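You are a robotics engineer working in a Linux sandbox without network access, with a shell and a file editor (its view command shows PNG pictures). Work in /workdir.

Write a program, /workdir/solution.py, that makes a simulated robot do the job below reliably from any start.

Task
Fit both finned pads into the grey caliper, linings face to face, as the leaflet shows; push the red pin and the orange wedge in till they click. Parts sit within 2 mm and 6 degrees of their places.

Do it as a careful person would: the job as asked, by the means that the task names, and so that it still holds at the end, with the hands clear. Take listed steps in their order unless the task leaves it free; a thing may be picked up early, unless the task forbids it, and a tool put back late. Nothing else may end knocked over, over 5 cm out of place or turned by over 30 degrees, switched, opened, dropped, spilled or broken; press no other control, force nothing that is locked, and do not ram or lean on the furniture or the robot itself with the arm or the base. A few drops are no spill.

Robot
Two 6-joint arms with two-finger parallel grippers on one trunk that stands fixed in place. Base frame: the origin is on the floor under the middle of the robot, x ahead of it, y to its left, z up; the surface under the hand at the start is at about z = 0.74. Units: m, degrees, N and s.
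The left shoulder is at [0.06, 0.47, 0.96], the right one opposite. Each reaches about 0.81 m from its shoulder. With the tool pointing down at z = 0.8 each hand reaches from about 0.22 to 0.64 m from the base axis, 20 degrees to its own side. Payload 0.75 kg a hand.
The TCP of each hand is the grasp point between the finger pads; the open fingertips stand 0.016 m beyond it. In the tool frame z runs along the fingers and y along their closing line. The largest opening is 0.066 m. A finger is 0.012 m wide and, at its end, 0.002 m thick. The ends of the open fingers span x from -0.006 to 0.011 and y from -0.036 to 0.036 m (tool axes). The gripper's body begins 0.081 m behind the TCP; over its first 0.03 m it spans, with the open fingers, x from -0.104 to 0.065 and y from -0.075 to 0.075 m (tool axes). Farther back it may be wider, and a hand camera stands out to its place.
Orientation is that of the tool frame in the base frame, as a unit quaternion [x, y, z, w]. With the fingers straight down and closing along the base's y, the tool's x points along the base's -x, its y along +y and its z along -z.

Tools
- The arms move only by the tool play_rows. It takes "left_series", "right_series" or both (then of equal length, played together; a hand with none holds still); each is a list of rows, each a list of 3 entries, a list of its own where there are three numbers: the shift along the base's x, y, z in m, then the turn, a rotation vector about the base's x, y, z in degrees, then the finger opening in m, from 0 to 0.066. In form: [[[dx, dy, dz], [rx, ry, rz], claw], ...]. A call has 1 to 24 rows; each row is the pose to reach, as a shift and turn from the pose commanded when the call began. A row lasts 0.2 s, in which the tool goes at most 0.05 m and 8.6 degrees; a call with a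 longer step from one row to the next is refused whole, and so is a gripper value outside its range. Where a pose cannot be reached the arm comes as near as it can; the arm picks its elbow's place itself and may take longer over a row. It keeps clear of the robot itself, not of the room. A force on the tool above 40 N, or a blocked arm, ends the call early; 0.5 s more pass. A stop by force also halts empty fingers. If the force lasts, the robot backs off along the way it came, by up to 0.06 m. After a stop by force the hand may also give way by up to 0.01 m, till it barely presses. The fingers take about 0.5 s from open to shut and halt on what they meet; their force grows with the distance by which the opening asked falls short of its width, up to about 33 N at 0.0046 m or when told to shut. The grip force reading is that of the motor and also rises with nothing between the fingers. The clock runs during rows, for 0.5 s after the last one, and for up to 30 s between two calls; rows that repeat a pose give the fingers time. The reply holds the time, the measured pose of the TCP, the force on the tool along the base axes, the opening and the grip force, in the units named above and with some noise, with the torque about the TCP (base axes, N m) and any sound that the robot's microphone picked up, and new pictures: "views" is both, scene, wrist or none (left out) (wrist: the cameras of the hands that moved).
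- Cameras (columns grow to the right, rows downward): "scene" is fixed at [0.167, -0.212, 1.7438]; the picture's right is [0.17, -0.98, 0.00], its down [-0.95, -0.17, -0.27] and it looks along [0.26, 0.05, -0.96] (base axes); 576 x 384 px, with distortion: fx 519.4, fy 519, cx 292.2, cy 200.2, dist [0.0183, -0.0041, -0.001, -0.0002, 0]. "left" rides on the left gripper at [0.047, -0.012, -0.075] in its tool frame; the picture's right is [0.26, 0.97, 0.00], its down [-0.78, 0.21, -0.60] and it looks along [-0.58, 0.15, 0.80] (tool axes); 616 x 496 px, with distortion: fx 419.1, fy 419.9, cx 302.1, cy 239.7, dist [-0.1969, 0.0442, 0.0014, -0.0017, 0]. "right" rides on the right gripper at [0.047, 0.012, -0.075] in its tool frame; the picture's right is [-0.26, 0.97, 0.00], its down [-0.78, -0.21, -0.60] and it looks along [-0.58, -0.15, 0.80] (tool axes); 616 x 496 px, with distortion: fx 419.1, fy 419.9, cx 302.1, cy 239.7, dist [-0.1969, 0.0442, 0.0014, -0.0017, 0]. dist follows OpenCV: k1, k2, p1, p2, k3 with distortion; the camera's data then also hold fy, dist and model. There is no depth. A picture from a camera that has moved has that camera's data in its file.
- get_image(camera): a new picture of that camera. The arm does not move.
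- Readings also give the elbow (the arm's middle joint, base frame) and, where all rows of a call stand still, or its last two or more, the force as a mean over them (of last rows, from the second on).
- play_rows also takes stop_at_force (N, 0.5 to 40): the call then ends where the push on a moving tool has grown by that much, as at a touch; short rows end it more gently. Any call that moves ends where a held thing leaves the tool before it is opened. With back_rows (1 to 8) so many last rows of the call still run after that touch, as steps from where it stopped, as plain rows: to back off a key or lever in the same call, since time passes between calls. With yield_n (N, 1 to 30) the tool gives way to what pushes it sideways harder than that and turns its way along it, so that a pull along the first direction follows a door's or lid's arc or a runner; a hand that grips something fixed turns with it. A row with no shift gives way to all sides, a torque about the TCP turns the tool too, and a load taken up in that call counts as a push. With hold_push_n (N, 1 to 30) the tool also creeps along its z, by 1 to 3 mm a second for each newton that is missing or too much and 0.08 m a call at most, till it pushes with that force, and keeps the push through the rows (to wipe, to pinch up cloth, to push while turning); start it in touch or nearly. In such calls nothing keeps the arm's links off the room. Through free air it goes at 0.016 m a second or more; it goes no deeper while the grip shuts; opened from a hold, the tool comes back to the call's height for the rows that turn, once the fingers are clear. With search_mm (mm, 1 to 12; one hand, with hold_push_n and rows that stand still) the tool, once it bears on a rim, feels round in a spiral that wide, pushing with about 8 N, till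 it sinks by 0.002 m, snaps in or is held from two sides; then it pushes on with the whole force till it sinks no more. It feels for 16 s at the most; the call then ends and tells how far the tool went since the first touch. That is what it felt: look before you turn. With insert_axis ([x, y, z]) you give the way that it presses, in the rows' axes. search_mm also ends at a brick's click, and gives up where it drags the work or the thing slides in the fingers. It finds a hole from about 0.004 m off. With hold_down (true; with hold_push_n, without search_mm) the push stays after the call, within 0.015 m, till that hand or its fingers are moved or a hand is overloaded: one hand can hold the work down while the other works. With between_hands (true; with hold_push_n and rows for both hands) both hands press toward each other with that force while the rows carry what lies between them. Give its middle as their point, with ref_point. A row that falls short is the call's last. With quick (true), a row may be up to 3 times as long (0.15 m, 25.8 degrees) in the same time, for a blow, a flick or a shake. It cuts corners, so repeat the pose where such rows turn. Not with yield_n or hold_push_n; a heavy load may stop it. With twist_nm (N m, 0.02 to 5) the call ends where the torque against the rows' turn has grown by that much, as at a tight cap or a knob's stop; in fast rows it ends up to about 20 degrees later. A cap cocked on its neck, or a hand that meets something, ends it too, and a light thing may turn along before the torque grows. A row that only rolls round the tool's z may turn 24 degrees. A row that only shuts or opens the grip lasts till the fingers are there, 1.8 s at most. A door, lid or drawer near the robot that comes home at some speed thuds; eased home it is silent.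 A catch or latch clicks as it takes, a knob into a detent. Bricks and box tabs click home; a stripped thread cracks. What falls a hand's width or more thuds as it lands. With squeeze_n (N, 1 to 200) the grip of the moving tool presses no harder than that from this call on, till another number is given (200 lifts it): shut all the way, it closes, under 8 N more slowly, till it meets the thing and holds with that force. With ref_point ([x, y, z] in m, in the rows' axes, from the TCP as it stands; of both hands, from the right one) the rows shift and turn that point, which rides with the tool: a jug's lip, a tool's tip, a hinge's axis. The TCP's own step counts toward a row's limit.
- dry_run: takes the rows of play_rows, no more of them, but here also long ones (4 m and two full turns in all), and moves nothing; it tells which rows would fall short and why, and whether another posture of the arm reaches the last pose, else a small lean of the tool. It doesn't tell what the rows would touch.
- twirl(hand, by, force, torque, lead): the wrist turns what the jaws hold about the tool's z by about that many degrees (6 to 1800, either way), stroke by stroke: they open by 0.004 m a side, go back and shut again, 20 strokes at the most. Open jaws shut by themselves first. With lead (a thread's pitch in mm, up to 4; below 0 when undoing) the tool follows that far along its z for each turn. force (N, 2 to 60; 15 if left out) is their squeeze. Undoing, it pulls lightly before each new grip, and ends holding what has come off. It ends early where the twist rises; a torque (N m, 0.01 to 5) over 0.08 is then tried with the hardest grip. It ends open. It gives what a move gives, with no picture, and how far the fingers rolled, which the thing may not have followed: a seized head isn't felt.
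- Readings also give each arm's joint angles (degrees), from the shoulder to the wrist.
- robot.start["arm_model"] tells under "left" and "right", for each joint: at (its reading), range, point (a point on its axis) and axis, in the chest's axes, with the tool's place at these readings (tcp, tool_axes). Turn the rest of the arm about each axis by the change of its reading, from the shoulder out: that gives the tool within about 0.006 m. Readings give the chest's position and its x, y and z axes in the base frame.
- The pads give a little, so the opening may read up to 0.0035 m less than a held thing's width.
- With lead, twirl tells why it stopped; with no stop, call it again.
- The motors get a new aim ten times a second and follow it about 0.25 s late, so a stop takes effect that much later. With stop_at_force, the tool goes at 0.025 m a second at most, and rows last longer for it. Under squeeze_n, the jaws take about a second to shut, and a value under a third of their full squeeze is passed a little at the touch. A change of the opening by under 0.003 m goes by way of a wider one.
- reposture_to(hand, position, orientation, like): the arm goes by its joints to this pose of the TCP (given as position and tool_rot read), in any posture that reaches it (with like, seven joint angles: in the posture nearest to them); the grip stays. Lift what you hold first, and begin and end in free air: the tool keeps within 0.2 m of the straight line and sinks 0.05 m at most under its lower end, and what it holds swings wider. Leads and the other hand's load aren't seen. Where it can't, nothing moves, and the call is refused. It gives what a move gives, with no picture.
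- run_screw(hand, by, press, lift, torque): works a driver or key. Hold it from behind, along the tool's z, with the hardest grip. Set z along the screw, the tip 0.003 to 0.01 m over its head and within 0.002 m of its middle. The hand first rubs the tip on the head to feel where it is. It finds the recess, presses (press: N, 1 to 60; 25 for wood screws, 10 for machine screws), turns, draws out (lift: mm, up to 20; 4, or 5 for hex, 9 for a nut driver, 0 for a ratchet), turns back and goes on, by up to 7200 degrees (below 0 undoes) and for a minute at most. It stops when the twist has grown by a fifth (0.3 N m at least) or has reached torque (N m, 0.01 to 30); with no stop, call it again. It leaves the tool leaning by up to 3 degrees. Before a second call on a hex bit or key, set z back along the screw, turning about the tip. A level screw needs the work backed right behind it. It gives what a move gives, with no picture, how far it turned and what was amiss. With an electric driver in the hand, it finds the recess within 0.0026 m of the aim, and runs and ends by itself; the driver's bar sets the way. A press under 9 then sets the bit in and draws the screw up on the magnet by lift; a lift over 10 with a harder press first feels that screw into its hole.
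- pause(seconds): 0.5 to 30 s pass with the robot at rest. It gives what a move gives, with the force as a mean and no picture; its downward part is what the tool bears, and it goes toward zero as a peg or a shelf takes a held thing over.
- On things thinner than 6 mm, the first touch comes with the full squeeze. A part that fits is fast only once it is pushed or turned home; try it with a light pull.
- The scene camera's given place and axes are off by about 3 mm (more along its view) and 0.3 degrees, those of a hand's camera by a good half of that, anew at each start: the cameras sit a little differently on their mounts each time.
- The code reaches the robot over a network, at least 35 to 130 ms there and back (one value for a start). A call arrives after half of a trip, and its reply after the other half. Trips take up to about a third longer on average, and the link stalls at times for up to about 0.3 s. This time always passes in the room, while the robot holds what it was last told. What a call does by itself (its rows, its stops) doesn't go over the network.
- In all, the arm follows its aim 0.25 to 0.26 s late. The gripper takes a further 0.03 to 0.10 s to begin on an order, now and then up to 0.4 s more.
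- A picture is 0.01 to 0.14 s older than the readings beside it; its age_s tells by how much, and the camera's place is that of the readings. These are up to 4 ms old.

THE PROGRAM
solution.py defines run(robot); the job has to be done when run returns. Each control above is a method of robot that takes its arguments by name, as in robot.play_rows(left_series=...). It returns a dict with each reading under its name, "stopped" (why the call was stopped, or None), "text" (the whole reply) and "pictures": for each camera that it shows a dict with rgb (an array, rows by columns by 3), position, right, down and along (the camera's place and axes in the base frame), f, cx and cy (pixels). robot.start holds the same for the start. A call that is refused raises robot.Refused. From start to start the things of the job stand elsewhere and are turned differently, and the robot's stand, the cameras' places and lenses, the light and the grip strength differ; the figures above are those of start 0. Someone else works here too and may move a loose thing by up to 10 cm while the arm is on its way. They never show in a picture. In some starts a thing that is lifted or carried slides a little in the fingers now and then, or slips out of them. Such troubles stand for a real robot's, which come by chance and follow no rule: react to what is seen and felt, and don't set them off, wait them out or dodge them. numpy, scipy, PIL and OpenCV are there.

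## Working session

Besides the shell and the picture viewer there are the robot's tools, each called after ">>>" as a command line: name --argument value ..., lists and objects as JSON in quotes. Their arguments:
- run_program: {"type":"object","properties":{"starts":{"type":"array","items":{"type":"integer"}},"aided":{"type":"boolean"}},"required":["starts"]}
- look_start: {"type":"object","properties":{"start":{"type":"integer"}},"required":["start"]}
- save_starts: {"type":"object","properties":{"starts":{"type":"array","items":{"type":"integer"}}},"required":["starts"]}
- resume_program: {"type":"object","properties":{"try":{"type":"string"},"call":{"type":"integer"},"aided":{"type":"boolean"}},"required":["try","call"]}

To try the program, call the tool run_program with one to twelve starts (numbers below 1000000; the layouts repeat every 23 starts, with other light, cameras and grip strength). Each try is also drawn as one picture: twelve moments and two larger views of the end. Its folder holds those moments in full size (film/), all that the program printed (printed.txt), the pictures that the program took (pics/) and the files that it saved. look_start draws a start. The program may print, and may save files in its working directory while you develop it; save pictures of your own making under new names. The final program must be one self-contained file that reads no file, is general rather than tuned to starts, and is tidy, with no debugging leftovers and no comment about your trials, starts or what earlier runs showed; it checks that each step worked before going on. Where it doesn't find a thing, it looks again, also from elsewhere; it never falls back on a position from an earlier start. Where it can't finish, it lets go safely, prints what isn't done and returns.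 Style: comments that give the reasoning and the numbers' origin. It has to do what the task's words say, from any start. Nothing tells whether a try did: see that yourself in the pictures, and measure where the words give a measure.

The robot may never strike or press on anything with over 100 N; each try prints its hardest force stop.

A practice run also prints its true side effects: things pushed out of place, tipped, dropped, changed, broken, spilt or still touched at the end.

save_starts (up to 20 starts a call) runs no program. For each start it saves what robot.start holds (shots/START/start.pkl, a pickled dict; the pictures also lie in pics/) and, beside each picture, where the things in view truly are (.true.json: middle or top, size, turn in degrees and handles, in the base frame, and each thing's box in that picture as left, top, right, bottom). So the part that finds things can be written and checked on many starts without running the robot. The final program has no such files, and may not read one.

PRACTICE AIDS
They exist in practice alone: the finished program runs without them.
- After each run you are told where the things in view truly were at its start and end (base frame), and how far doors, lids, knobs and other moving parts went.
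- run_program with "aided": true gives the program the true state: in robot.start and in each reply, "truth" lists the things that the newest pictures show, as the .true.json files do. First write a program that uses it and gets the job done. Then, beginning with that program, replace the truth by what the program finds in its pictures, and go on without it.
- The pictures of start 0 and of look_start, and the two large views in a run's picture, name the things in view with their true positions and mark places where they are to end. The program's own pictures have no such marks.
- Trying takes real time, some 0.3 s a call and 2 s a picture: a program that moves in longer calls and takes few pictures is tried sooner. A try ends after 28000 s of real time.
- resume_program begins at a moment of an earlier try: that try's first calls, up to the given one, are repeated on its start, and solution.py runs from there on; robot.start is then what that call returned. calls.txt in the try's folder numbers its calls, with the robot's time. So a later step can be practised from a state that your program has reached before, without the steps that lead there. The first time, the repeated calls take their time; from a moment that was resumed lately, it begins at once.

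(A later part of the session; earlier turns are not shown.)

View /tmp/z.png

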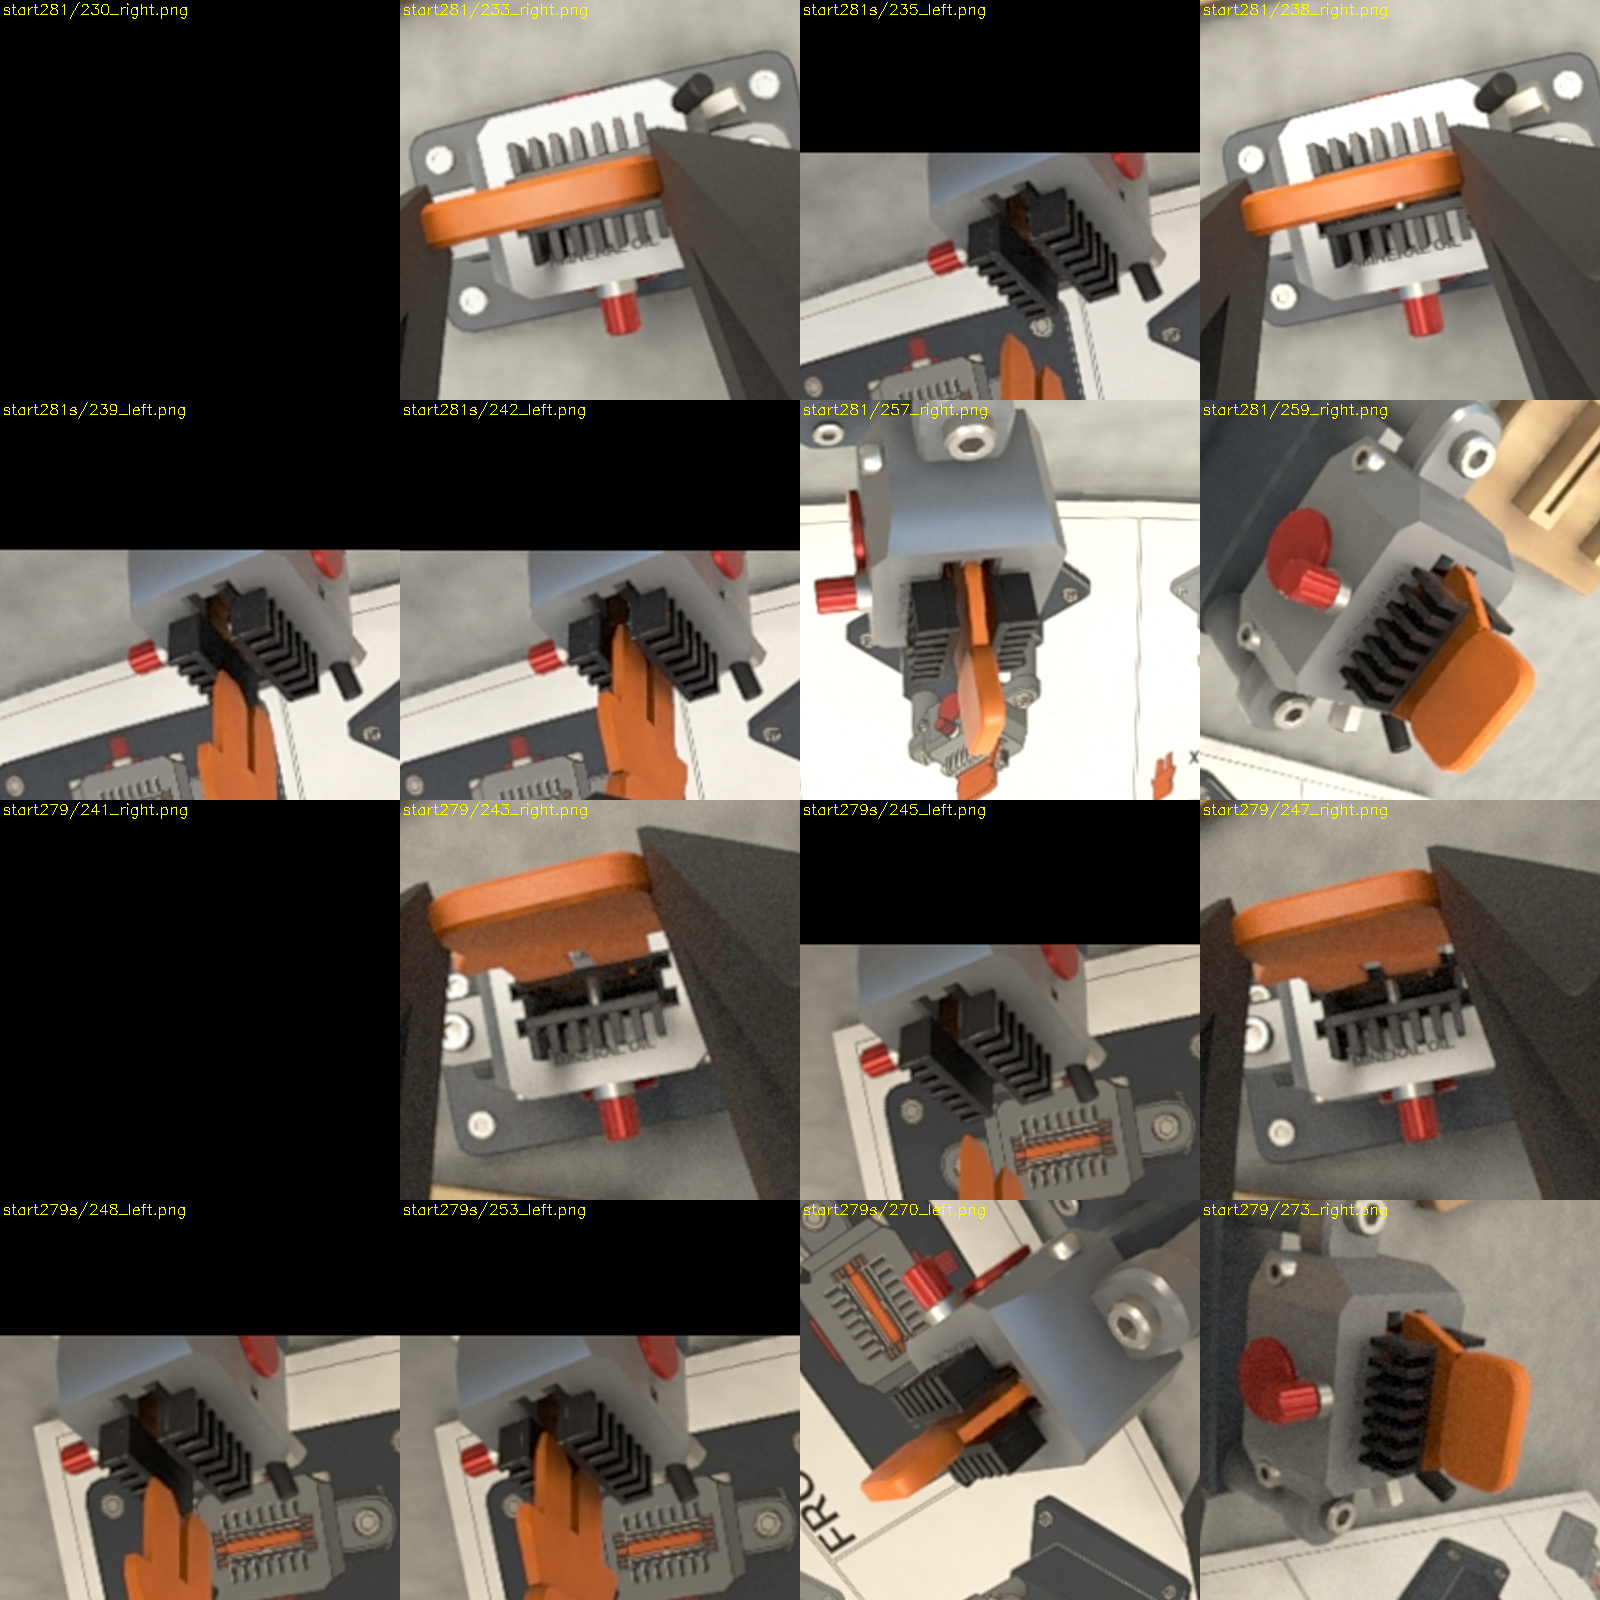

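>>> run_program --starts '[284,285,286,287,288,289,290,291]'

```text
start 284: the program ran to its end; ended at 598 s after 258 calls; force stops 0; side effects: none; picture: runs/045_start284/film.png
truly, at the start (base frame, m): finned pad middle [0.459, -0.057, 0.743], turned -39.0 degrees; finned pad middle [0.489, 0.159, 0.743], turned 89.0 degrees; pad pin middle [0.307, -0.1, 0.766], turned 3.0 degrees; transport wedge middle [0.375, -0.118, 0.779], turned -101.0 degrees; pin board middle [0.34, -0.11, 0.754], turned -101.0 degrees; pad board middle [0.4, 0.165, 0.752], turned -90.0 degrees; chain box middle [0.325, -0.28, 0.754], turned -2.0 degrees; address label middle [0.49, -0.34, 0.815], turned -90.0 degrees; cleat box middle [0.31, -0.36, 0.753], turned 3.0 degrees; label feeder middle [0.516, -0.34, 0.777], turned -90.0 degrees; brake leaflet middle [0.672, 0.023, 0.873], turned -93.0 degrees; bar end stopper middle [0.35, 0.392, 0.768], turned -90.0 degrees; sealant bottle middle [0.285, -0.435, 0.777], turned -90.0 degrees; rim tape roll middle [0.37, -0.435, 0.753], turned -90.0 degrees; lock collar middle [0.35, 0.454, 0.772], turned 2.0 degrees
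truly, at the end (base frame, m): finned pad middle [0.45, 0.037, 0.834], turned 90.0 degrees; finned pad middle [0.45, 0.023, 0.834], turned -90.0 degrees; pad pin middle [0.45, 0.023, 0.837], turned 0.0 degrees; transport wedge middle [0.45, 0.03, 0.847], turned -90.0 degrees; sealant bottle middle [0.285, -0.435, 0.777], turned -90.0 degrees; cleat box middle [0.31, -0.36, 0.753], turned 3.0 degrees; chain box middle [0.325, -0.28, 0.754], turned -2.0 degrees; lock collar middle [0.35, 0.454, 0.772], turned 2.0 degrees; address label middle [0.49, -0.34, 0.815], turned -90.0 degrees; rim tape roll middle [0.37, -0.435, 0.753], turned -90.0 degrees; right grip rest middle [0.35, 0.51, 0.756], turned -90.0 degrees; label feeder middle [0.516, -0.34, 0.777], turned -90.0 degrees; pad board middle [0.4, 0.165, 0.752], turned -90.0 degrees; pin board middle [0.34, -0.11, 0.754], turned -100.0 degrees; shipping carton left bottom flap middle [0.328, -0.585, 0.748], turned to 0.0 degrees (shut 90.0, open 0.0); shipping carton left wall middle [0.415, -0.585, 0.748], turned to 2.0 degrees (shut 90.0, open 0.0)
truly, parts that move: shipping carton left bottom flap turns from 90 (shut) to 0 (open) degrees: 0 at the start, 0 to 0 on the way, 0 at the end; shipping carton left wall turns from 90 (shut) to 0 (open) degrees: 2 at the start, 2 to 2 on the way, 2 at the end; shipping carton front bottom flap turns from 90 (shut) to 0 (open) degrees: 0 at the start, 0 to 0 on the way, 0 at the end
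Trouble: a board is no longer where it was.
Both pads, the pin and the wedge are fitted.

start 285: the program ran to its end; ended at 504 s after 211 calls; force stops 0; side effects: none; picture: runs/045_start285/film.png
truly, at the start (base frame, m): finned pad middle [0.304, 0.25, 0.75], turned -53.0 degrees; finned pad middle [0.433, 0.015, 0.743], turned -64.0 degrees; pad pin middle [0.339, -0.063, 0.766], turned -10.0 degrees; transport wedge middle [0.401, -0.095, 0.779], turned -114.0 degrees; pad board middle [0.336, 0.206, 0.752], turned -125.0 degrees; pin board middle [0.369, -0.08, 0.754], turned -114.0 degrees; chain box middle [0.325, -0.23, 0.754], turned -2.0 degrees; bar end stopper middle [0.35, 0.442, 0.768], turned -90.0 degrees; cleat box middle [0.31, -0.31, 0.753], turned 3.0 degrees; address label middle [0.49, -0.29, 0.815], turned -90.0 degrees; lock collar middle [0.35, 0.503, 0.772], turned 2.0 degrees; sealant bottle middle [0.285, -0.385, 0.777], turned -90.0 degrees; label feeder middle [0.516, -0.29, 0.777], turned -90.0 degrees; rim tape roll middle [0.37, -0.385, 0.753], turned -90.0 degrees; brake leaflet middle [0.675, 0.024, 0.873], turned -91.0 degrees; right grip rest middle [0.35, 0.56, 0.756], turned -90.0 degrees
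truly, at the end (base frame, m): finned pad middle [0.45, 0.073, 0.834], turned -90.0 degrees; finned pad middle [0.45, 0.087, 0.835], turned 90.0 degrees; pad pin middle [0.45, 0.073, 0.837], turned 0.0 degrees; transport wedge middle [0.45, 0.08, 0.847], turned -90.0 degrees; sealant bottle middle [0.285, -0.385, 0.777], turned -90.0 degrees; cleat box middle [0.31, -0.31, 0.753], turned 3.0 degrees; rim tape roll middle [0.37, -0.385, 0.753], turned -90.0 degrees; address label middle [0.49, -0.29, 0.815], turned -90.0 degrees; chain box middle [0.325, -0.23, 0.754], turned -2.0 degrees; lock collar middle [0.35, 0.503, 0.772], turned 2.0 degrees; pad board middle [0.336, 0.205, 0.752], turned -125.0 degrees; label feeder middle [0.516, -0.29, 0.777], turned -90.0 degrees; shipping carton left bottom flap middle [0.328, -0.535, 0.748], turned to 0.0 degrees (shut 90.0, open 0.0); right grip rest middle [0.35, 0.56, 0.756], turned -90.0 degrees; shipping carton left wall middle [0.415, -0.535, 0.748], turned to 2.0 degrees (shut 90.0, open 0.0); shipping carton front bottom flap middle [0.324, -0.565, 0.742], turned to 0.0 degrees (shut 90.0, open 0.0)
truly, parts that move: shipping carton left bottom flap turns from 90 (shut) to 0 (open) degrees: 0 at the start, 0 to 0 on the way, 0 at the end; shipping carton left wall turns from 90 (shut) to 0 (open) degrees: 2 at the start, 2 to 2 on the way, 2 at the end; shipping carton front bottom flap turns from 90 (shut) to 0 (open) degrees: 0 at the start, 0 to 0 on the way, 0 at the end; shipping carton left top flap turns from 90 (shut) to 0 (open) degrees: 0 at the start, 0 to 0 on the way, 0 at the end
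Both pads, the pin and the wedge are fitted.

start 286: the program ran to its end; ended at 682 s after 281 calls; force stops 0; side effects: none; picture: runs/045_start286/film.png
truly, at the start (base frame, m): finned pad middle [0.481, -0.062, 0.743], turned -94.0 degrees; finned pad middle [0.401, -0.057, 0.743], turned 150.0 degrees; pad pin middle [0.315, -0.189, 0.766], turned 20.0 degrees; transport wedge middle [0.385, -0.187, 0.779], turned -84.0 degrees; pad board middle [0.45, 0.015, 0.752], turned -90.0 degrees; bar end stopper middle [0.4, 0.242, 0.768], turned -90.0 degrees; pin board middle [0.351, -0.189, 0.754], turned -84.0 degrees; lock collar middle [0.4, 0.304, 0.772], turned 2.0 degrees; chain box middle [0.375, -0.43, 0.754], turned -2.0 degrees; address label middle [0.54, -0.49, 0.815], turned -90.0 degrees; cleat box middle [0.36, -0.51, 0.753], turned 3.0 degrees; brake leaflet middle [0.705, -0.122, 0.873], turned -96.0 degrees; right grip rest middle [0.4, 0.36, 0.756], turned -90.0 degrees; flanged grip middle [0.4, 0.397, 0.772], turned -3.0 degrees; label feeder middle [0.566, -0.49, 0.777], turned -90.0 degrees; sealant bottle middle [0.335, -0.585, 0.777], turned -90.0 degrees
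truly, at the end (base frame, m): finned pad middle [0.5, -0.113, 0.835], turned 90.0 degrees; finned pad middle [0.5, -0.127, 0.834], turned -90.0 degrees; pad pin middle [0.5, -0.127, 0.837], turned -1.0 degrees; transport wedge middle [0.5, -0.12, 0.847], turned 92.0 degrees; lock collar middle [0.4, 0.304, 0.772], turned 2.0 degrees; flanged grip middle [0.4, 0.397, 0.772], turned -3.0 degrees; bar end stopper middle [0.4, 0.242, 0.768], turned -90.0 degrees; right grip rest middle [0.4, 0.36, 0.756], turned -90.0 degrees; chain box middle [0.375, -0.43, 0.754], turned -2.0 degrees; pin board middle [0.351, -0.189, 0.754], turned -84.0 degrees; cleat box middle [0.36, -0.51, 0.753], turned 3.0 degrees; address label middle [0.54, -0.49, 0.815], turned -90.0 degrees; sealant bottle middle [0.335, -0.585, 0.777], turned -90.0 degrees; rim tape roll middle [0.42, -0.585, 0.753], turned -90.0 degrees; label feeder middle [0.566, -0.49, 0.777], turned -90.0 degrees
Both pads, the pin and the wedge are fitted.

start 287: the program ran to its end; ended at 581 s after 260 calls; force stops 0; side effects: none; picture: runs/045_start287/film.png
truly, at the start (base frame, m): finned pad middle [0.476, 0.31, 0.743], turned -99.0 degrees; finned pad middle [0.315, -0.007, 0.743], turned -90.0 degrees; pad pin middle [0.389, -0.032, 0.766], turned 15.0 degrees; transport wedge middle [0.459, -0.035, 0.779], turned -89.0 degrees; chain box middle [0.375, -0.23, 0.754], turned -2.0 degrees; pin board middle [0.424, -0.035, 0.754], turned -89.0 degrees; cleat box middle [0.36, -0.31, 0.753], turned 3.0 degrees; address label middle [0.54, -0.29, 0.815], turned -90.0 degrees; pad board middle [0.45, 0.215, 0.752], turned -90.0 degrees; bar end stopper middle [0.4, 0.442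, 0.768], turned -90.0 degrees; sealant bottle middle [0.335, -0.385, 0.777], turned -90.0 degrees; label feeder middle [0.566, -0.29, 0.777], turned -90.0 degrees; rim tape roll middle [0.42, -0.385, 0.753], turned -90.0 degrees; lock collar middle [0.4, 0.503, 0.772], turned 2.0 degrees
truly, at the end (base frame, m): finned pad middle [0.5, 0.073, 0.834], turned -90.0 degrees; finned pad middle [0.5, 0.087, 0.834], turned 90.0 degrees; pad pin middle [0.5, 0.073, 0.837], turned 0.0 degrees; transport wedge middle [0.5, 0.08, 0.847], turned -90.0 degrees; sealant bottle middle [0.335, -0.385, 0.777], turned -90.0 degrees; cleat box middle [0.36, -0.31, 0.753], turned 3.0 degrees; bar end stopper middle [0.4, 0.442, 0.768], turned -90.0 degrees; chain box middle [0.375, -0.23, 0.754], turned -2.0 degrees; rim tape roll middle [0.42, -0.385, 0.753], turned -90.0 degrees; address label middle [0.54, -0.29, 0.815], turned -90.0 degrees; pad board middle [0.45, 0.215, 0.752], turned -90.0 degrees; shipping carton left bottom flap middle [0.378, -0.535, 0.748], turned to 0.0 degrees (shut 90.0, open 0.0); right grip rest middle [0.4, 0.56, 0.756], turned -90.0 degrees; label feeder middle [0.566, -0.29, 0.777], turned -90.0 degrees; shipping carton front bottom flap middle [0.374, -0.565, 0.742], turned to 0.0 degrees (shut 90.0, open 0.0); shipping carton left wall middle [0.465, -0.535, 0.748], turned to 2.0 degrees (shut 90.0, open 0.0)
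truly, parts that move: shipping carton left bottom flap turns from 90 (shut) to 0 (open) degrees: 0 at the start, 0 to 0 on the way, 0 at the end; shipping carton front bottom flap turns from 90 (shut) to 0 (open) degrees: 0 at the start, 0 to 0 on the way, 0 at the end; shipping carton left wall turns from 90 (shut) to 0 (open) degrees: 2 at the start, 2 to 2 on the way, 2 at the end
Both pads, the pin and the wedge are fitted.

start 288: the program ran to its end; ended at 580 s after 253 calls; force stops 0; side effects: none; picture: runs/045_start288/film.png
truly, at the start (base frame, m): finned pad middle [0.335, 0.207, 0.749], turned -22.0 degrees; finned pad middle [0.466, 0.156, 0.743], turned -96.0 degrees; pad pin middle [0.31, -0.186, 0.766], turned 38.0 degrees; transport wedge middle [0.376, -0.161, 0.779], turned -66.0 degrees; pin board middle [0.343, -0.175, 0.754], turned -66.0 degrees; pad board middle [0.38, 0.155, 0.752], turned -88.0 degrees; chain box middle [0.325, -0.33, 0.754], turned -2.0 degrees; bar end stopper middle [0.35, 0.342, 0.768], turned -90.0 degrees; address label middle [0.49, -0.39, 0.815], turned -90.0 degrees; cleat box middle [0.31, -0.41, 0.753], turned 3.0 degrees; lock collar middle [0.35, 0.404, 0.772], turned 2.0 degrees; brake leaflet middle [0.649, 0.085, 0.873], turned -84.0 degrees; label feeder middle [0.516, -0.39, 0.777], turned -90.0 degrees; sealant bottle middle [0.285, -0.485, 0.777], turned -90.0 degrees; rim tape roll middle [0.37, -0.485, 0.753], turned -90.0 degrees; right grip rest middle [0.35, 0.46, 0.756], turned -90.0 degrees
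truly, at the end (base frame, m): finned pad middle [0.45, -0.013, 0.835], turned 90.0 degrees; finned pad middle [0.45, -0.027, 0.834], turned -90.0 degrees; pad pin middle [0.45, -0.027, 0.837], turned -1.0 degrees; transport wedge middle [0.45, -0.02, 0.847], turned 90.0 degrees; bar end stopper middle [0.35, 0.342, 0.768], turned -90.0 degrees; lock collar middle [0.35, 0.404, 0.772], turned 2.0 degrees; chain box middle [0.325, -0.33, 0.754], turned -2.0 degrees; cleat box middle [0.31, -0.41, 0.753], turned 3.0 degrees; address label middle [0.49, -0.39, 0.815], turned -90.0 degrees; sealant bottle middle [0.285, -0.485, 0.777], turned -90.0 degrees; flanged grip middle [0.35, 0.497, 0.772], turned -3.0 degrees; right grip rest middle [0.35, 0.46, 0.756], turned -90.0 degrees; rim tape roll middle [0.37, -0.485, 0.753], turned -90.0 degrees; pin board middle [0.343, -0.175, 0.754], turned -66.0 degrees; label feeder middle [0.516, -0.39, 0.777], turned -90.0 degrees; pad board middle [0.38, 0.155, 0.752], turned -88.0 degrees
truly, parts that move: shipping carton left bottom flap turns from 90 (shut) to 0 (open) degrees: 0 at the start, 0 to 0 on the way, 0 at the end; shipping carton left wall turns from 90 (shut) to 0 (open) degrees: 2 at the start, 2 to 2 on the way, 2 at the end
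Both pads, the pin and the wedge are fitted.

start 289: the program ran to its end; ended at 670 s after 293 calls; force stops 0; side effects: none; picture: runs/045_start289/film.png
truly, at the start (base frame, m): finned pad middle [0.431, 0.297, 0.743], turned -6.0 degrees; finned pad middle [0.341, 0.128, 0.743], turned -61.0 degrees; pad pin middle [0.366, -0.053, 0.766], turned -20.0 degrees; transport wedge middle [0.422, -0.095, 0.779], turned -124.0 degrees; pin board middle [0.393, -0.075, 0.754], turned -124.0 degrees; chain box middle [0.375, -0.23, 0.754], turned -2.0 degrees; pad board middle [0.45, 0.215, 0.752], turned -90.0 degrees; cleat box middle [0.36, -0.31, 0.753], turned 3.0 degrees; address label middle [0.54, -0.29, 0.815], turned -90.0 degrees; bar end stopper middle [0.4, 0.442, 0.768], turned -90.0 degrees; sealant bottle middle [0.335, -0.385, 0.777], turned -90.0 degrees; label feeder middle [0.566, -0.29, 0.777], turned -90.0 degrees; lock collar middle [0.4, 0.504, 0.772], turned 2.0 degrees; rim tape roll middle [0.42, -0.385, 0.753], turned -90.0 degrees; brake leaflet middle [0.712, 0.051, 0.873], turned -89.0 degrees
truly, at the end (base frame, m): finned pad middle [0.5, 0.087, 0.834], turned 90.0 degrees; finned pad middle [0.5, 0.073, 0.834], turned -90.0 degrees; pad pin middle [0.5, 0.073, 0.836], turned 0.0 degrees; transport wedge middle [0.5, 0.08, 0.847], turned -88.0 degrees; sealant bottle middle [0.335, -0.385, 0.777], turned -90.0 degrees; cleat box middle [0.36, -0.31, 0.753], turned 3.0 degrees; rim tape roll middle [0.42, -0.385, 0.753], turned -90.0 degrees; chain box middle [0.375, -0.23, 0.754], turned -2.0 degrees; address label middle [0.54, -0.29, 0.815], turned -90.0 degrees; pad board middle [0.45,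 0.215, 0.752], turned -90.0 degrees; shipping carton left bottom flap middle [0.378, -0.535, 0.748], turned to 0.0 degrees (shut 90.0, open 0.0); right grip rest middle [0.4, 0.56, 0.756], turned -90.0 degrees; label feeder middle [0.566, -0.29, 0.777], turned -90.0 degrees; shipping carton front bottom flap middle [0.374, -0.565, 0.742], turned to 0.0 degrees (shut 90.0, open 0.0); flanged grip middle [0.4, 0.597, 0.772], turned -3.0 degrees; shipping carton left wall middle [0.465, -0.535, 0.748], turned to 2.0 degrees (shut 90.0, open 0.0)
truly, parts that move: shipping carton left bottom flap turns from 90 (shut) to 0 (open) degrees: 0 at the start, 0 to 0 on the way, 0 at the end; shipping carton front bottom flap turns from 90 (shut) to 0 (open) degrees: 0 at the start, 0 to 0 on the way, 0 at the end; shipping carton left wall turns from 90 (shut) to 0 (open) degrees: 2 at the start, 2 to 2 on the way, 2 at the end; shipping carton left top flap turns from 90 (shut) to 0 (open) degrees: 0 at the start, 0 to 0 on the way, 0 at the end
Both pads, the pin and the wedge are fitted.

start 290: the program ran to its end; ended at 557 s after 229 calls; force stops 0; side effects: none; picture: runs/045_start290/film.png
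truly, at the start (base frame, m): finned pad middle [0.342, 0.209, 0.743], turned 81.0 degrees; finned pad middle [0.319, -0.014, 0.743], turned 46.0 degrees; pad pin middle [0.338, -0.168, 0.766], turned 17.0 degrees; transport wedge middle [0.408, -0.169, 0.779], turned -87.0 degrees; address label middle [0.49, -0.39, 0.815], turned -90.0 degrees; chain box middle [0.325, -0.33, 0.754], turned -2.0 degrees; label feeder middle [0.516, -0.39, 0.777], turned -90.0 degrees; pin board middle [0.373, -0.17, 0.754], turned -87.0 degrees; cleat box middle [0.31, -0.41, 0.753], turned 3.0 degrees; pad board middle [0.4, 0.115, 0.752], turned -90.0 degrees; rim tape roll middle [0.37, -0.485, 0.753], turned -90.0 degrees; sealant bottle middle [0.285, -0.485, 0.777], turned -90.0 degrees; bar end stopper middle [0.35, 0.342, 0.768], turned -90.0 degrees; brake leaflet middle [0.628, 0.031, 0.873], turned -83.0 degrees; lock collar middle [0.35, 0.403, 0.772], turned 2.0 degrees
truly, at the end (base frame, m): finned pad middle [0.45, -0.027, 0.834], turned -90.0 degrees; finned pad middle [0.45, -0.013, 0.834], turned 90.0 degrees; pad pin middle [0.45, -0.028, 0.836], turned 0.0 degrees; transport wedge middle [0.45, -0.02, 0.847], turned -90.0 degrees; bar end stopper middle [0.35, 0.342, 0.768], turned -90.0 degrees; chain box middle [0.325, -0.33, 0.754], turned -2.0 degrees; cleat box middle [0.31, -0.41, 0.753], turned 3.0 degrees; address label middle [0.49, -0.39, 0.815], turned -90.0 degrees; sealant bottle middle [0.285, -0.485, 0.777], turned -90.0 degrees; right grip rest middle [0.35, 0.46, 0.756], turned -90.0 degrees; rim tape roll middle [0.37, -0.485, 0.753], turned -90.0 degrees; pin board middle [0.373, -0.171, 0.754], turned -87.0 degrees; label feeder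 middle [0.516, -0.39, 0.777], turned -90.0 degrees; pad board middle [0.4, 0.115, 0.752], turned -90.0 degrees; shipping carton left bottom flap middle [0.328, -0.635, 0.748], turned to 0.0 degrees (shut 90.0, open 0.0); shipping carton left wall middle [0.415, -0.635, 0.748], turned to 2.0 degrees (shut 90.0, open 0.0)
truly, parts that move: shipping carton left bottom flap turns from 90 (shut) to 0 (open) degrees: 0 at the start, 0 to 0 on the way, 0 at the end; shipping carton left wall turns from 90 (shut) to 0 (open) degrees: 2 at the start, 2 to 2 on the way, 2 at the end; shipping carton front bottom flap turns from 90 (shut) to 0 (open) degrees: 0 at the start, 0 to 0 on the way, 0 at the end
Both pads, the pin and the wedge are fitted.

start 291: the program ran to its end; ended at 605 s after 248 calls; force stops 0; side effects: none; picture: runs/045_start291/film.png
truly, at the start (base frame, m): finned pad middle [0.351, 0.014, 0.743], turned 43.0 degrees; finned pad middle [0.289, -0.149, 0.743], turned -174.0 degrees; pad pin middle [0.371, -0.125, 0.766], turned 12.0 degrees; transport wedge middle [0.441, -0.132, 0.779], turned -92.0 degrees; pad board middle [0.4, 0.115, 0.752], turned -90.0 degrees; brake leaflet middle [0.627, 0.036, 0.873], turned -87.0 degrees; pin board middle [0.406, -0.13, 0.754], turned -92.0 degrees; chain box middle [0.325, -0.33, 0.754], turned -2.0 degrees; bar end stopper middle [0.35, 0.342, 0.768], turned -90.0 degrees; address label middle [0.49, -0.39, 0.815], turned -90.0 degrees; cleat box middle [0.31, -0.41, 0.753], turned 3.0 degrees; label feeder middle [0.516, -0.39, 0.777], turned -90.0 degrees; lock collar middle [0.35, 0.403, 0.772], turned 2.0 degrees; sealant bottle middle [0.285, -0.485, 0.777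], turned -90.0 degrees
truly, at the end (base frame, m): finned pad middle [0.45, -0.027, 0.834], turned -90.0 degrees; finned pad middle [0.45, -0.013, 0.835], turned 90.0 degrees; pad pin middle [0.45, -0.027, 0.837], turned -1.0 degrees; transport wedge middle [0.45, -0.02, 0.847], turned -90.0 degrees; bar end stopper middle [0.35, 0.342, 0.768], turned -90.0 degrees; lock collar middle [0.35, 0.403, 0.772], turned 2.0 degrees; chain box middle [0.325, -0.33, 0.754], turned -2.0 degrees; cleat box middle [0.31, -0.41, 0.753], turned 3.0 degrees; address label middle [0.49, -0.39, 0.815], turned -90.0 degrees; sealant bottle middle [0.285, -0.485, 0.777], turned -90.0 degrees; flanged grip middle [0.35, 0.497, 0.772], turned -3.0 degrees; right grip rest middle [0.35, 0.46, 0.756], turned -90.0 degrees; rim tape roll middle [0.37, -0.485, 0.753], turned -90.0 degrees; label feeder middle [0.516, -0.39, 0.777], turned -90.0 degrees; pin board middle [0.406, -0.13, 0.754], turned -92.0 degrees; pad board middle [0.4, 0.115, 0.752], turned -90.0 degrees
truly, parts that move: shipping carton left bottom flap turns from 90 (shut) to 0 (open) degrees: 0 at the start, 0 to 0 on the way, 0 at the end; shipping carton left wall turns from 90 (shut) to 0 (open) degrees: 2 at the start, 2 to 2 on the way, 2 at the end; shipping carton front bottom flap turns from 90 (shut) to 0 (open) degrees: 0 at the start, 0 to 0 on the way, 0 at the end
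Both pads, the pin and the wedge are fitted.
```

>>> run_program --starts '[292,293,294,295,296,297,298,299]'

```text
start 292: the program ran to its end; ended at 620 s after 253 calls; force stops 0; side effects: none; picture: runs/046_start292/film.png
truly, at the start (base frame, m): finned pad middle [0.386, -0.058, 0.743], turned 130.0 degrees; finned pad middle [0.565, -0.248, 0.743], turned -143.0 degrees; pad pin middle [0.43, -0.228, 0.766], turned -14.0 degrees; transport wedge middle [0.49, -0.264, 0.779], turned -118.0 degrees; pad board middle [0.45, 0.015, 0.752], turned -90.0 degrees; bar end stopper middle [0.4, 0.242, 0.768], turned -90.0 degrees; chain box middle [0.375, -0.43, 0.754], turned -2.0 degrees; pin board middle [0.459, -0.247, 0.754], turned -118.0 degrees; cleat box middle [0.36, -0.51, 0.753], turned 3.0 degrees; lock collar middle [0.4, 0.303, 0.772], turned 2.0 degrees; address label middle [0.54, -0.49, 0.815], turned -90.0 degrees; sealant bottle middle [0.335, -0.585, 0.777], turned -90.0 degrees; brake leaflet middle [0.714, -0.127, 0.873], turned -89.0 degrees; label feeder middle [0.566, -0.49, 0.777], turned -90.0 degrees; rim tape roll middle [0.42, -0.585, 0.753], turned -90.0 degrees; right grip rest middle [0.4, 0.36, 0.756], turned -90.0 degrees
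truly, at the end (base frame, m): finned pad middle [0.5, -0.127, 0.834], turned -90.0 degrees; finned pad middle [0.5, -0.113, 0.835], turned 90.0 degrees; pad pin middle [0.5, -0.127, 0.837], turned 0.0 degrees; transport wedge middle [0.5, -0.12, 0.847], turned -90.0 degrees; lock collar middle [0.4, 0.303, 0.772], turned 2.0 degrees; flanged grip middle [0.4, 0.397, 0.772], turned -3.0 degrees; bar end stopper middle [0.4, 0.242, 0.768], turned -90.0 degrees; chain box middle [0.375, -0.43, 0.754], turned -2.0 degrees; right grip rest middle [0.4, 0.36, 0.756], turned -90.0 degrees; cleat box middle [0.36, -0.51, 0.753], turned 3.0 degrees; pin board middle [0.46, -0.247, 0.754], turned -118.0 degrees; address label middle [0.54, -0.49, 0.815], turned -90.0 degrees; sealant bottle middle [0.335, -0.585, 0.777], turned -90.0 degrees; rim tape roll middle [0.42, -0.585, 0.753], turned -90.0 degrees; label feeder middle [0.566, -0.49, 0.777], turned -90.0 degrees
truly, parts that move: shipping carton left top flap turns from 90 (shut) to 0 (open) degrees: 0 at the start, 0 to 0 on the way, 0 at the end; shipping carton left wall turns from 90 (shut) to 0 (open) degrees: 2 at the start, 2 to 2 on the way, 2 at the end
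Both pads, the pin and the wedge are fitted.

start 293: the program ran to its end; ended at 576 s after 249 calls; force stops 0; side effects: none; picture: runs/046_start293/film.png
truly, at the start (base frame, m): finned pad middle [0.469, 0.155, 0.743], turned 149.0 degrees; finned pad middle [0.456, -0.157, 0.743], turned -68.0 degrees; pad pin middle [0.329, -0.028, 0.766], turned 12.0 degrees; transport wedge middle [0.399, -0.035, 0.779], turned -92.0 degrees; pad board middle [0.399, 0.215, 0.752], turned -90.0 degrees; brake leaflet middle [0.641, 0.212, 0.873], turned -78.0 degrees; chain box middle [0.325, -0.23, 0.754], turned -2.0 degrees; pin board middle [0.364, -0.033, 0.754], turned -92.0 degrees; bar end stopper middle [0.35, 0.442, 0.768], turned -90.0 degrees; cleat box middle [0.31, -0.31, 0.753], turned 3.0 degrees; address label middle [0.49, -0.29, 0.815], turned -90.0 degrees; lock collar middle [0.35, 0.503, 0.772], turned 2.0 degrees; sealant bottle middle [0.285, -0.385, 0.777], turned -90.0 degrees; label feeder middle [0.516, -0.29, 0.777], turned -90.0 degrees; rim tape roll middle [0.37, -0.385, 0.753], turned -90.0 degrees
truly, at the end (base frame, m): finned pad middle [0.45, 0.073, 0.834], turned -90.0 degrees; finned pad middle [0.45, 0.087, 0.835], turned 90.0 degrees; pad pin middle [0.45, 0.073, 0.836], turned 1.0 degrees; transport wedge middle [0.45, 0.08, 0.847], turned -89.0 degrees; sealant bottle middle [0.285, -0.385, 0.777], turned -90.0 degrees; cleat box middle [0.31, -0.31, 0.753], turned 3.0 degrees; rim tape roll middle [0.37, -0.385, 0.753], turned -90.0 degrees; address label middle [0.49, -0.29, 0.815], turned -90.0 degrees; chain box middle [0.325, -0.23, 0.754], turned -2.0 degrees; pad board middle [0.399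, 0.215, 0.752], turned -90.0 degrees; label feeder middle [0.516, -0.29, 0.777], turned -90.0 degrees; shipping carton left bottom flap middle [0.328, -0.535, 0.748], turned to 0.0 degrees (shut 90.0, open 0.0); shipping carton left wall middle [0.415, -0.535, 0.748], turned to 2.0 degrees (shut 90.0, open 0.0); right grip rest middle [0.35, 0.56, 0.756], turned -90.0 degrees; shipping carton front bottom flap middle [0.324, -0.565, 0.742], turned to 0.0 degrees (shut 90.0, open 0.0); flanged grip middle [0.35, 0.597, 0.772], turned -3.0 degrees
truly, parts that move: shipping carton left bottom flap turns from 90 (shut) to 0 (open) degrees: 0 at the start, 0 to 0 on the way, 0 at the end; shipping carton left wall turns from 90 (shut) to 0 (open) degrees: 2 at the start, 2 to 2 on the way, 2 at the end; shipping carton left top flap turns from 90 (shut) to 0 (open) degrees: 0 at the start, 0 to 0 on the way, 0 at the end; shipping carton front bottom flap turns from 90 (shut) to 0 (open) degrees: 0 at the start, 0 to 0 on the way, 0 at the end
Trouble: the second pad has slid too far in the fingers.
Both pads, the pin and the wedge are fitted.

start 294: the program ran to its end; ended at 686 s after 293 calls; force stops 0; side effects: none; picture: runs/046_start294/film.png
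truly, at the start (base frame, m): finned pad middle [0.332, -0.14, 0.743], turned -167.0 degrees; finned pad middle [0.388, -0.024, 0.75], turned 137.0 degrees; pad pin middle [0.335, -0.299, 0.766], turned 27.0 degrees; transport wedge middle [0.404, -0.287, 0.779], turned -77.0 degrees; pad board middle [0.354, 0.034, 0.752], turned -82.0 degrees; address label middle [0.49, -0.49, 0.815], turned -90.0 degrees; bar end stopper middle [0.35, 0.242, 0.768], turned -90.0 degrees; chain box middle [0.325, -0.43, 0.754], turned -2.0 degrees; pin board middle [0.37, -0.294, 0.754], turned -77.0 degrees; label feeder middle [0.516, -0.49, 0.777], turned -90.0 degrees; lock collar middle [0.35, 0.303, 0.772], turned 2.0 degrees; cleat box middle [0.31, -0.51, 0.753], turned 3.0 degrees; brake leaflet middle [0.631, -0.182, 0.873], turned -101.0 degrees; sealant bottle middle [0.285, -0.585, 0.777], turned -90.0 degrees; rim tape roll middle [0.37, -0.585, 0.753], turned -90.0 degrees; right grip rest middle [0.35, 0.36, 0.756], turned -90.0 degrees
truly, at the end (base frame, m): finned pad middle [0.45, -0.127, 0.834], turned -90.0 degrees; finned pad middle [0.45, -0.113, 0.834], turned 90.0 degrees; pad pin middle [0.45, -0.128, 0.836], turned 0.0 degrees; transport wedge middle [0.45, -0.12, 0.847], turned 90.0 degrees; flanged grip middle [0.35, 0.397, 0.772], turned -3.0 degrees; right grip rest middle [0.35, 0.36, 0.756], turned -90.0 degrees; chain box middle [0.325, -0.43, 0.754], turned -2.0 degrees; pin board middle [0.368, -0.295, 0.754], turned -77.0 degrees; address label middle [0.49, -0.49, 0.815], turned -90.0 degrees; cleat box middle [0.31, -0.51, 0.753], turned 3.0 degrees; sealant bottle middle [0.285, -0.585, 0.777], turned -90.0 degrees; label feeder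 middle [0.516, -0.49, 0.777], turned -90.0 degrees; rim tape roll middle [0.37, -0.585, 0.753], turned -90.0 degrees; brake leaflet middle [0.631, -0.182, 0.873], turned -101.0 degrees; pad board middle [0.354, 0.036, 0.752], turned -82.0 degrees
truly, parts that move: shipping carton left bottom flap turns from 90 (shut) to 0 (open) degrees: 0 at the start, 0 to 0 on the way, 0 at the end; shipping carton left wall turns from 90 (shut) to 0 (open) degrees: 2 at the start, 2 to 2 on the way, 2 at the end; shipping carton left top flap turns from 90 (shut) to 0 (open) degrees: 0 at the start, 0 to 0 on the way, 0 at the end
Both pads, the pin and the wedge are fitted.

start 295: the program ran to its end; ended at 510 s after 213 calls; force stops 0; side effects: none; picture: runs/046_start295/film.png
truly, at the start (base frame, m): finned pad middle [0.3, 0.168, 0.743], turned 112.0 degrees; finned pad middle [0.495, 0.204, 0.743], turned 104.0 degrees; pad pin middle [0.341, -0.012, 0.766], turned -6.0 degrees; transport wedge middle [0.406, -0.039, 0.779], turned -110.0 degrees; pin board middle [0.373, -0.027, 0.754], turned -110.0 degrees; pad board middle [0.423, 0.242, 0.752], turned -73.0 degrees; brake leaflet middle [0.624, 0.183, 0.873], turned -88.0 degrees; chain box middle [0.325, -0.23, 0.754], turned -2.0 degrees; bar end stopper middle [0.35, 0.442, 0.768], turned -90.0 degrees; address label middle [0.49, -0.29, 0.815], turned -90.0 degrees; cleat box middle [0.31, -0.31, 0.753], turned 3.0 degrees; lock collar middle [0.35, 0.504, 0.772], turned 2.0 degrees; label feeder middle [0.516, -0.29, 0.777], turned -90.0 degrees; sealant bottle middle [0.285, -0.385, 0.777], turned -90.0 degrees; rim tape roll middle [0.37, -0.385, 0.753], turned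 -90.0 degrees; right grip rest middle [0.35, 0.56, 0.756], turned -90.0 degrees
truly, at the end (base frame, m): finned pad middle [0.45, 0.073, 0.834], turned -90.0 degrees; finned pad middle [0.45, 0.087, 0.834], turned 90.0 degrees; pad pin middle [0.45, 0.073, 0.836], turned 1.0 degrees; transport wedge middle [0.45, 0.08, 0.847], turned -90.0 degrees; sealant bottle middle [0.285, -0.385, 0.777], turned -90.0 degrees; cleat box middle [0.31, -0.31, 0.753], turned 3.0 degrees; bar end stopper middle [0.35, 0.442, 0.768], turned -90.0 degrees; rim tape roll middle [0.37, -0.385, 0.753], turned -90.0 degrees; address label middle [0.49, -0.29, 0.815], turned -90.0 degrees; chain box middle [0.325, -0.23, 0.754], turned -2.0 degrees; pad board middle [0.423, 0.242, 0.752], turned -73.0 degrees; label feeder middle [0.516, -0.29, 0.777], turned -90.0 degrees; shipping carton left bottom flap middle [0.328, -0.535, 0.748], turned to 0.0 degrees (shut 90.0, open 0.0); right grip rest middle [0.35, 0.56, 0.756], turned -90.0 degrees; shipping carton left wall middle [0.415, -0.535, 0.748], turned to 2.0 degrees (shut 90.0, open 0.0); shipping carton front bottom flap middle [0.324, -0.565, 0.742], turned to 0.0 degrees (shut 90.0, open 0.0)
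truly, parts that move: shipping carton left bottom flap turns from 90 (shut) to 0 (open) degrees: 0 at the start, 0 to 0 on the way, 0 at the end; shipping carton left wall turns from 90 (shut) to 0 (open) degrees: 2 at the start, 2 to 2 on the way, 2 at the end; shipping carton front bottom flap turns from 90 (shut) to 0 (open) degrees: 0 at the start, 0 to 0 on the way, 0 at the end; shipping carton left top flap turns from 90 (shut) to 0 (open) degrees: 0 at the start, 0 to 0 on the way, 0 at the end
Both pads, the pin and the wedge are fitted.

start 296: the program ran to its end; ended at 508 s after 213 calls; force stops 0; side effects: none; picture: runs/046_start296/film.png
truly, at the start (base frame, m): finned pad middle [0.322, -0.01, 0.743], turned 125.0 degrees; finned pad middle [0.314, -0.085, 0.743], turned 148.0 degrees; pad pin middle [0.42, -0.275, 0.766], turned 15.0 degrees; transport wedge middle [0.49, -0.278, 0.779], turned -89.0 degrees; pad board middle [0.4, 0.015, 0.752], turned -90.0 degrees; bar end stopper middle [0.35, 0.242, 0.768], turned -90.0 degrees; address label middle [0.49, -0.49, 0.815], turned -90.0 degrees; brake leaflet middle [0.655, -0.072, 0.873], turned -85.0 degrees; chain box middle [0.325, -0.43, 0.754], turned -2.0 degrees; pin board middle [0.455, -0.278, 0.754], turned -89.0 degrees; lock collar middle [0.35, 0.303, 0.772], turned 2.0 degrees; cleat box middle [0.31, -0.51, 0.753], turned 3.0 degrees; label feeder middle [0.516, -0.49, 0.777], turned -90.0 degrees; sealant bottle middle [0.285, -0.585, 0.777], turned -90.0 degrees; rim tape roll middle [0.37, -0.585, 0.753], turned -90.0 degrees; right grip rest middle [0.35, 0.36, 0.756], turned -90.0 degrees
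truly, at the end (base frame, m): finned pad middle [0.45, -0.127, 0.834], turned -90.0 degrees; finned pad middle [0.45, -0.113, 0.834], turned 90.0 degrees; pad pin middle [0.45, -0.127, 0.836], turned 179.0 degrees; transport wedge middle [0.45, -0.12, 0.847], turned -90.0 degrees; lock collar middle [0.35, 0.303, 0.772], turned 2.0 degrees; flanged grip middle [0.35, 0.397, 0.772], turned -3.0 degrees; bar end stopper middle [0.35, 0.242, 0.768], turned -90.0 degrees; right grip rest middle [0.35, 0.36, 0.756], turned -90.0 degrees; chain box middle [0.325, -0.43, 0.754], turned -2.0 degrees; address label middle [0.49, -0.49, 0.815], turned -90.0 degrees; cleat box middle [0.31, -0.51, 0.753], turned 3.0 degrees; pin board middle [0.454, -0.278, 0.754], turned -89.0 degrees; sealant bottle middle [0.285, -0.585, 0.777], turned -90.0 degrees; label feeder middle [0.516, -0.49, 0.777], turned -90.0 degrees; rim tape roll middle [0.37, -0.585, 0.753], turned -90.0 degrees; pad board middle [0.4, 0.015, 0.752], turned -90.0 degrees
truly, parts that move: shipping carton left wall turns from 90 (shut) to 0 (open) degrees: 2 at the start, 2 to 2 on the way, 2 at the end; shipping carton left top flap turns from 90 (shut) to 0 (open) degrees: 0 at the start, 0 to 0 on the way, 0 at the end
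Both pads, the pin and the wedge are fitted.

start 297: the program ran to its end; ended at 610 s after 254 calls; force stops 0; side effects: none; picture: runs/046_start297/film.png
truly, at the start (base frame, m): finned pad middle [0.36, 0.046, 0.743], turned 156.0 degrees; finned pad middle [0.528, -0.078, 0.743], turned -85.0 degrees; pad pin middle [0.312, -0.056, 0.766], turned -15.0 degrees; transport wedge middle [0.371, -0.093, 0.779], turned -119.0 degrees; pin board middle [0.341, -0.076, 0.754], turned -119.0 degrees; chain box middle [0.325, -0.23, 0.754], turned -2.0 degrees; pad board middle [0.4, 0.215, 0.752], turned -90.0 degrees; address label middle [0.49, -0.29, 0.815], turned -90.0 degrees; cleat box middle [0.31, -0.31, 0.753], turned 3.0 degrees; label feeder middle [0.516, -0.29, 0.777], turned -90.0 degrees; sealant bottle middle [0.285, -0.385, 0.777], turned -90.0 degrees; rim tape roll middle [0.37, -0.385, 0.753], turned -90.0 degrees; brake leaflet middle [0.668, 0.095, 0.873], turned -91.0 degrees; bar end stopper middle [0.35, 0.442, 0.768], turned -90.0 degrees; lock collar middle [0.35, 0.503, 0.772], turned 2.0 degrees
truly, at the end (base frame, m): finned pad middle [0.45, 0.073, 0.834], turned -90.0 degrees; finned pad middle [0.45, 0.087, 0.834], turned 90.0 degrees; pad pin middle [0.45, 0.072, 0.836], turned 0.0 degrees; transport wedge middle [0.45, 0.08, 0.847], turned -90.0 degrees; sealant bottle middle [0.285, -0.385, 0.777], turned -90.0 degrees; cleat box middle [0.31, -0.31, 0.753], turned 3.0 degrees; bar end stopper middle [0.35, 0.442, 0.768], turned -90.0 degrees; rim tape roll middle [0.37, -0.385, 0.753], turned -90.0 degrees; address label middle [0.49, -0.29, 0.815], turned -90.0 degrees; chain box middle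 [0.325, -0.23, 0.754], turned -2.0 degrees; lock collar middle [0.35, 0.503, 0.772], turned 2.0 degrees; pad board middle [0.4, 0.215, 0.752], turned -90.0 degrees; label feeder middle [0.516, -0.29, 0.777], turned -90.0 degrees; shipping carton left bottom flap middle [0.328, -0.535, 0.748], turned to 0.0 degrees (shut 90.0, open 0.0); right grip rest middle [0.35, 0.56, 0.756], turned -90.0 degrees; shipping carton left wall middle [0.415, -0.535, 0.748], turned to 2.0 degrees (shut 90.0, open 0.0)
truly, parts that move: shipping carton left bottom flap turns from 90 (shut) to 0 (open) degrees: 0 at the start, 0 to 0 on the way, 0 at the end; shipping carton left wall turns from 90 (shut) to 0 (open) degrees: 2 at the start, 2 to 2 on the way, 2 at the end; shipping carton front bottom flap turns from 90 (shut) to 0 (open) degrees: 0 at the start, 0 to 0 on the way, 0 at the end
Both pads, the pin and the wedge are fitted.

start 298: the program ran to its end; ended at 1121 s after 463 calls; force stops 0; side effects: none; picture: runs/046_start298/film.png
truly, at the start (base frame, m): finned pad middle [0.364, 0.289, 0.743], turned -8.0 degrees; finned pad middle [0.521, 0.193, 0.743], turned -46.0 degrees; pad pin middle [0.362, -0.026, 0.766], turned 12.0 degrees; transport wedge middle [0.432, -0.033, 0.779], turned -92.0 degrees; chain box middle [0.375, -0.18, 0.754], turned -2.0 degrees; pin board middle [0.397, -0.031, 0.754], turned -92.0 degrees; pad board middle [0.45, 0.265, 0.752], turned -90.0 degrees; cleat box middle [0.36, -0.26, 0.753], turned 3.0 degrees; address label middle [0.54, -0.24, 0.815], turned -90.0 degrees; sealant bottle middle [0.335, -0.335, 0.777], turned -90.0 degrees; label feeder middle [0.566, -0.24, 0.777], turned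 -90.0 degrees; bar end stopper middle [0.4, 0.492, 0.768], turned -90.0 degrees; rim tape roll middle [0.42, -0.335, 0.753], turned -90.0 degrees; brake leaflet middle [0.723, 0.108, 0.873], turned -89.0 degrees; lock collar middle [0.4, 0.553, 0.772], turned 2.0 degrees
truly, at the end (base frame, m): finned pad middle [0.5, 0.123, 0.834], turned -90.0 degrees; finned pad middle [0.5, 0.137, 0.834], turned 90.0 degrees; pad pin middle [0.5, 0.123, 0.837], turned 0.0 degrees; transport wedge middle [0.5, 0.13, 0.847], turned 90.0 degrees; sealant bottle middle [0.335, -0.335, 0.777], turned -90.0 degrees; cleat box middle [0.36, -0.26, 0.753], turned 3.0 degrees; rim tape roll middle [0.42, -0.335, 0.753], turned -90.0 degrees; bar end stopper middle [0.4, 0.492, 0.768], turned -90.0 degrees; shipping carton left bottom flap middle [0.378, -0.485, 0.748], turned to 0.0 degrees (shut 90.0, open 0.0); chain box middle [0.375, -0.18, 0.754], turned -2.0 degrees; pad board middle [0.45, 0.265, 0.752], turned -90.0 degrees; address label middle [0.54, -0.24, 0.815], turned -90.0 degrees; shipping carton front bottom flap middle [0.374, -0.515, 0.742], turned to 0.0 degrees (shut 90.0, open 0.0); shipping carton left wall middle [0.465, -0.485, 0.748], turned to 2.0 degrees (shut 90.0, open 0.0); shipping carton middle [0.465, -0.515, 0.742], turned -90.0 degrees; label feeder middle [0.566, -0.24, 0.777], turned -90.0 degrees
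truly, parts that move: shipping carton left bottom flap turns from 90 (shut) to 0 (open) degrees: 0 at the start, 0 to 0 on the way, 0 at the end; shipping carton front bottom flap turns from 90 (shut) to 0 (open) degrees: 0 at the start, 0 to 0 on the way, 0 at the end; shipping carton left wall turns from 90 (shut) to 0 (open) degrees: 2 at the start, 2 to 2 on the way, 2 at the end
Trouble: the wedge is not to be found.
Both pads, the pin and the wedge are fitted.

start 299: the program ran to its end; ended at 697 s after 308 calls; force stops 0; side effects: none; picture: runs/046_start299/film.png
truly, at the start (base frame, m): finned pad middle [0.412, -0.123, 0.743], turned -56.0 degrees; finned pad middle [0.401, -0.014, 0.749], turned 179.0 degrees; pad pin middle [0.407, -0.224, 0.766], turned -5.0 degrees; transport wedge middle [0.471, -0.252, 0.779], turned -109.0 degrees; pad board middle [0.342, -0.01, 0.752], turned -91.0 degrees; chain box middle [0.375, -0.38, 0.754], turned -2.0 degrees; address label middle [0.54, -0.44, 0.815], turned -90.0 degrees; cleat box middle [0.36, -0.46, 0.753], turned 3.0 degrees; sealant bottle middle [0.335, -0.535, 0.777], turned -90.0 degrees; pin board middle [0.439, -0.239, 0.754], turned -109.0 degrees; rim tape roll middle [0.42, -0.535, 0.753], turned -90.0 degrees; label feeder middle [0.566, -0.44, 0.777], turned -90.0 degrees; bar end stopper middle [0.4, 0.292, 0.768], turned -90.0 degrees
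truly, at the end (base frame, m): finned pad middle [0.5, -0.063, 0.834], turned 90.0 degrees; finned pad middle [0.5, -0.077, 0.834], turned -90.0 degrees; pad pin middle [0.5, -0.078, 0.837], turned 0.0 degrees; transport wedge middle [0.5, -0.07, 0.847], turned -90.0 degrees; lock collar middle [0.4, 0.353, 0.772], turned 2.0 degrees; bar end stopper middle [0.4, 0.292, 0.768], turned -90.0 degrees; chain box middle [0.375, -0.38, 0.754], turned -2.0 degrees; flanged grip middle [0.4, 0.447, 0.772], turned -3.0 degrees; right grip rest middle [0.4, 0.41, 0.756], turned -90.0 degrees; cleat box middle [0.36, -0.46, 0.753], turned 3.0 degrees; sealant bottle middle [0.335, -0.535, 0.777], turned -90.0 degrees; pin board middle [0.438, -0.239, 0.754], turned -109.0 degrees; address label middle [0.54, -0.44, 0.815], turned -90.0 degrees; rim tape roll middle [0.42, -0.535, 0.753], turned -90.0 degrees; label feeder middle [0.566, -0.44, 0.777], turned -90.0 degrees; pad board middle [0.342, -0.01, 0.752], turned -91.0 degrees
truly, parts that move: shipping carton left bottom flap turns from 90 (shut) to 0 (open) degrees: 0 at the start, 0 to 0 on the way, 0 at the end; shipping carton left wall turns from 90 (shut) to 0 (open) degrees: 2 at the start, 2 to 2 on the way, 2 at the end; shipping carton left top flap turns from 90 (shut) to 0 (open) degrees: 0 at the start, 0 to 0 on the way, 0 at the end; shipping carton front top flap turns from 90 (shut) to 0 (open) degrees: 0 at the start, 0 to 0 on the way, 0 at the end
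Both pads, the pin and the wedge are fitted.
```

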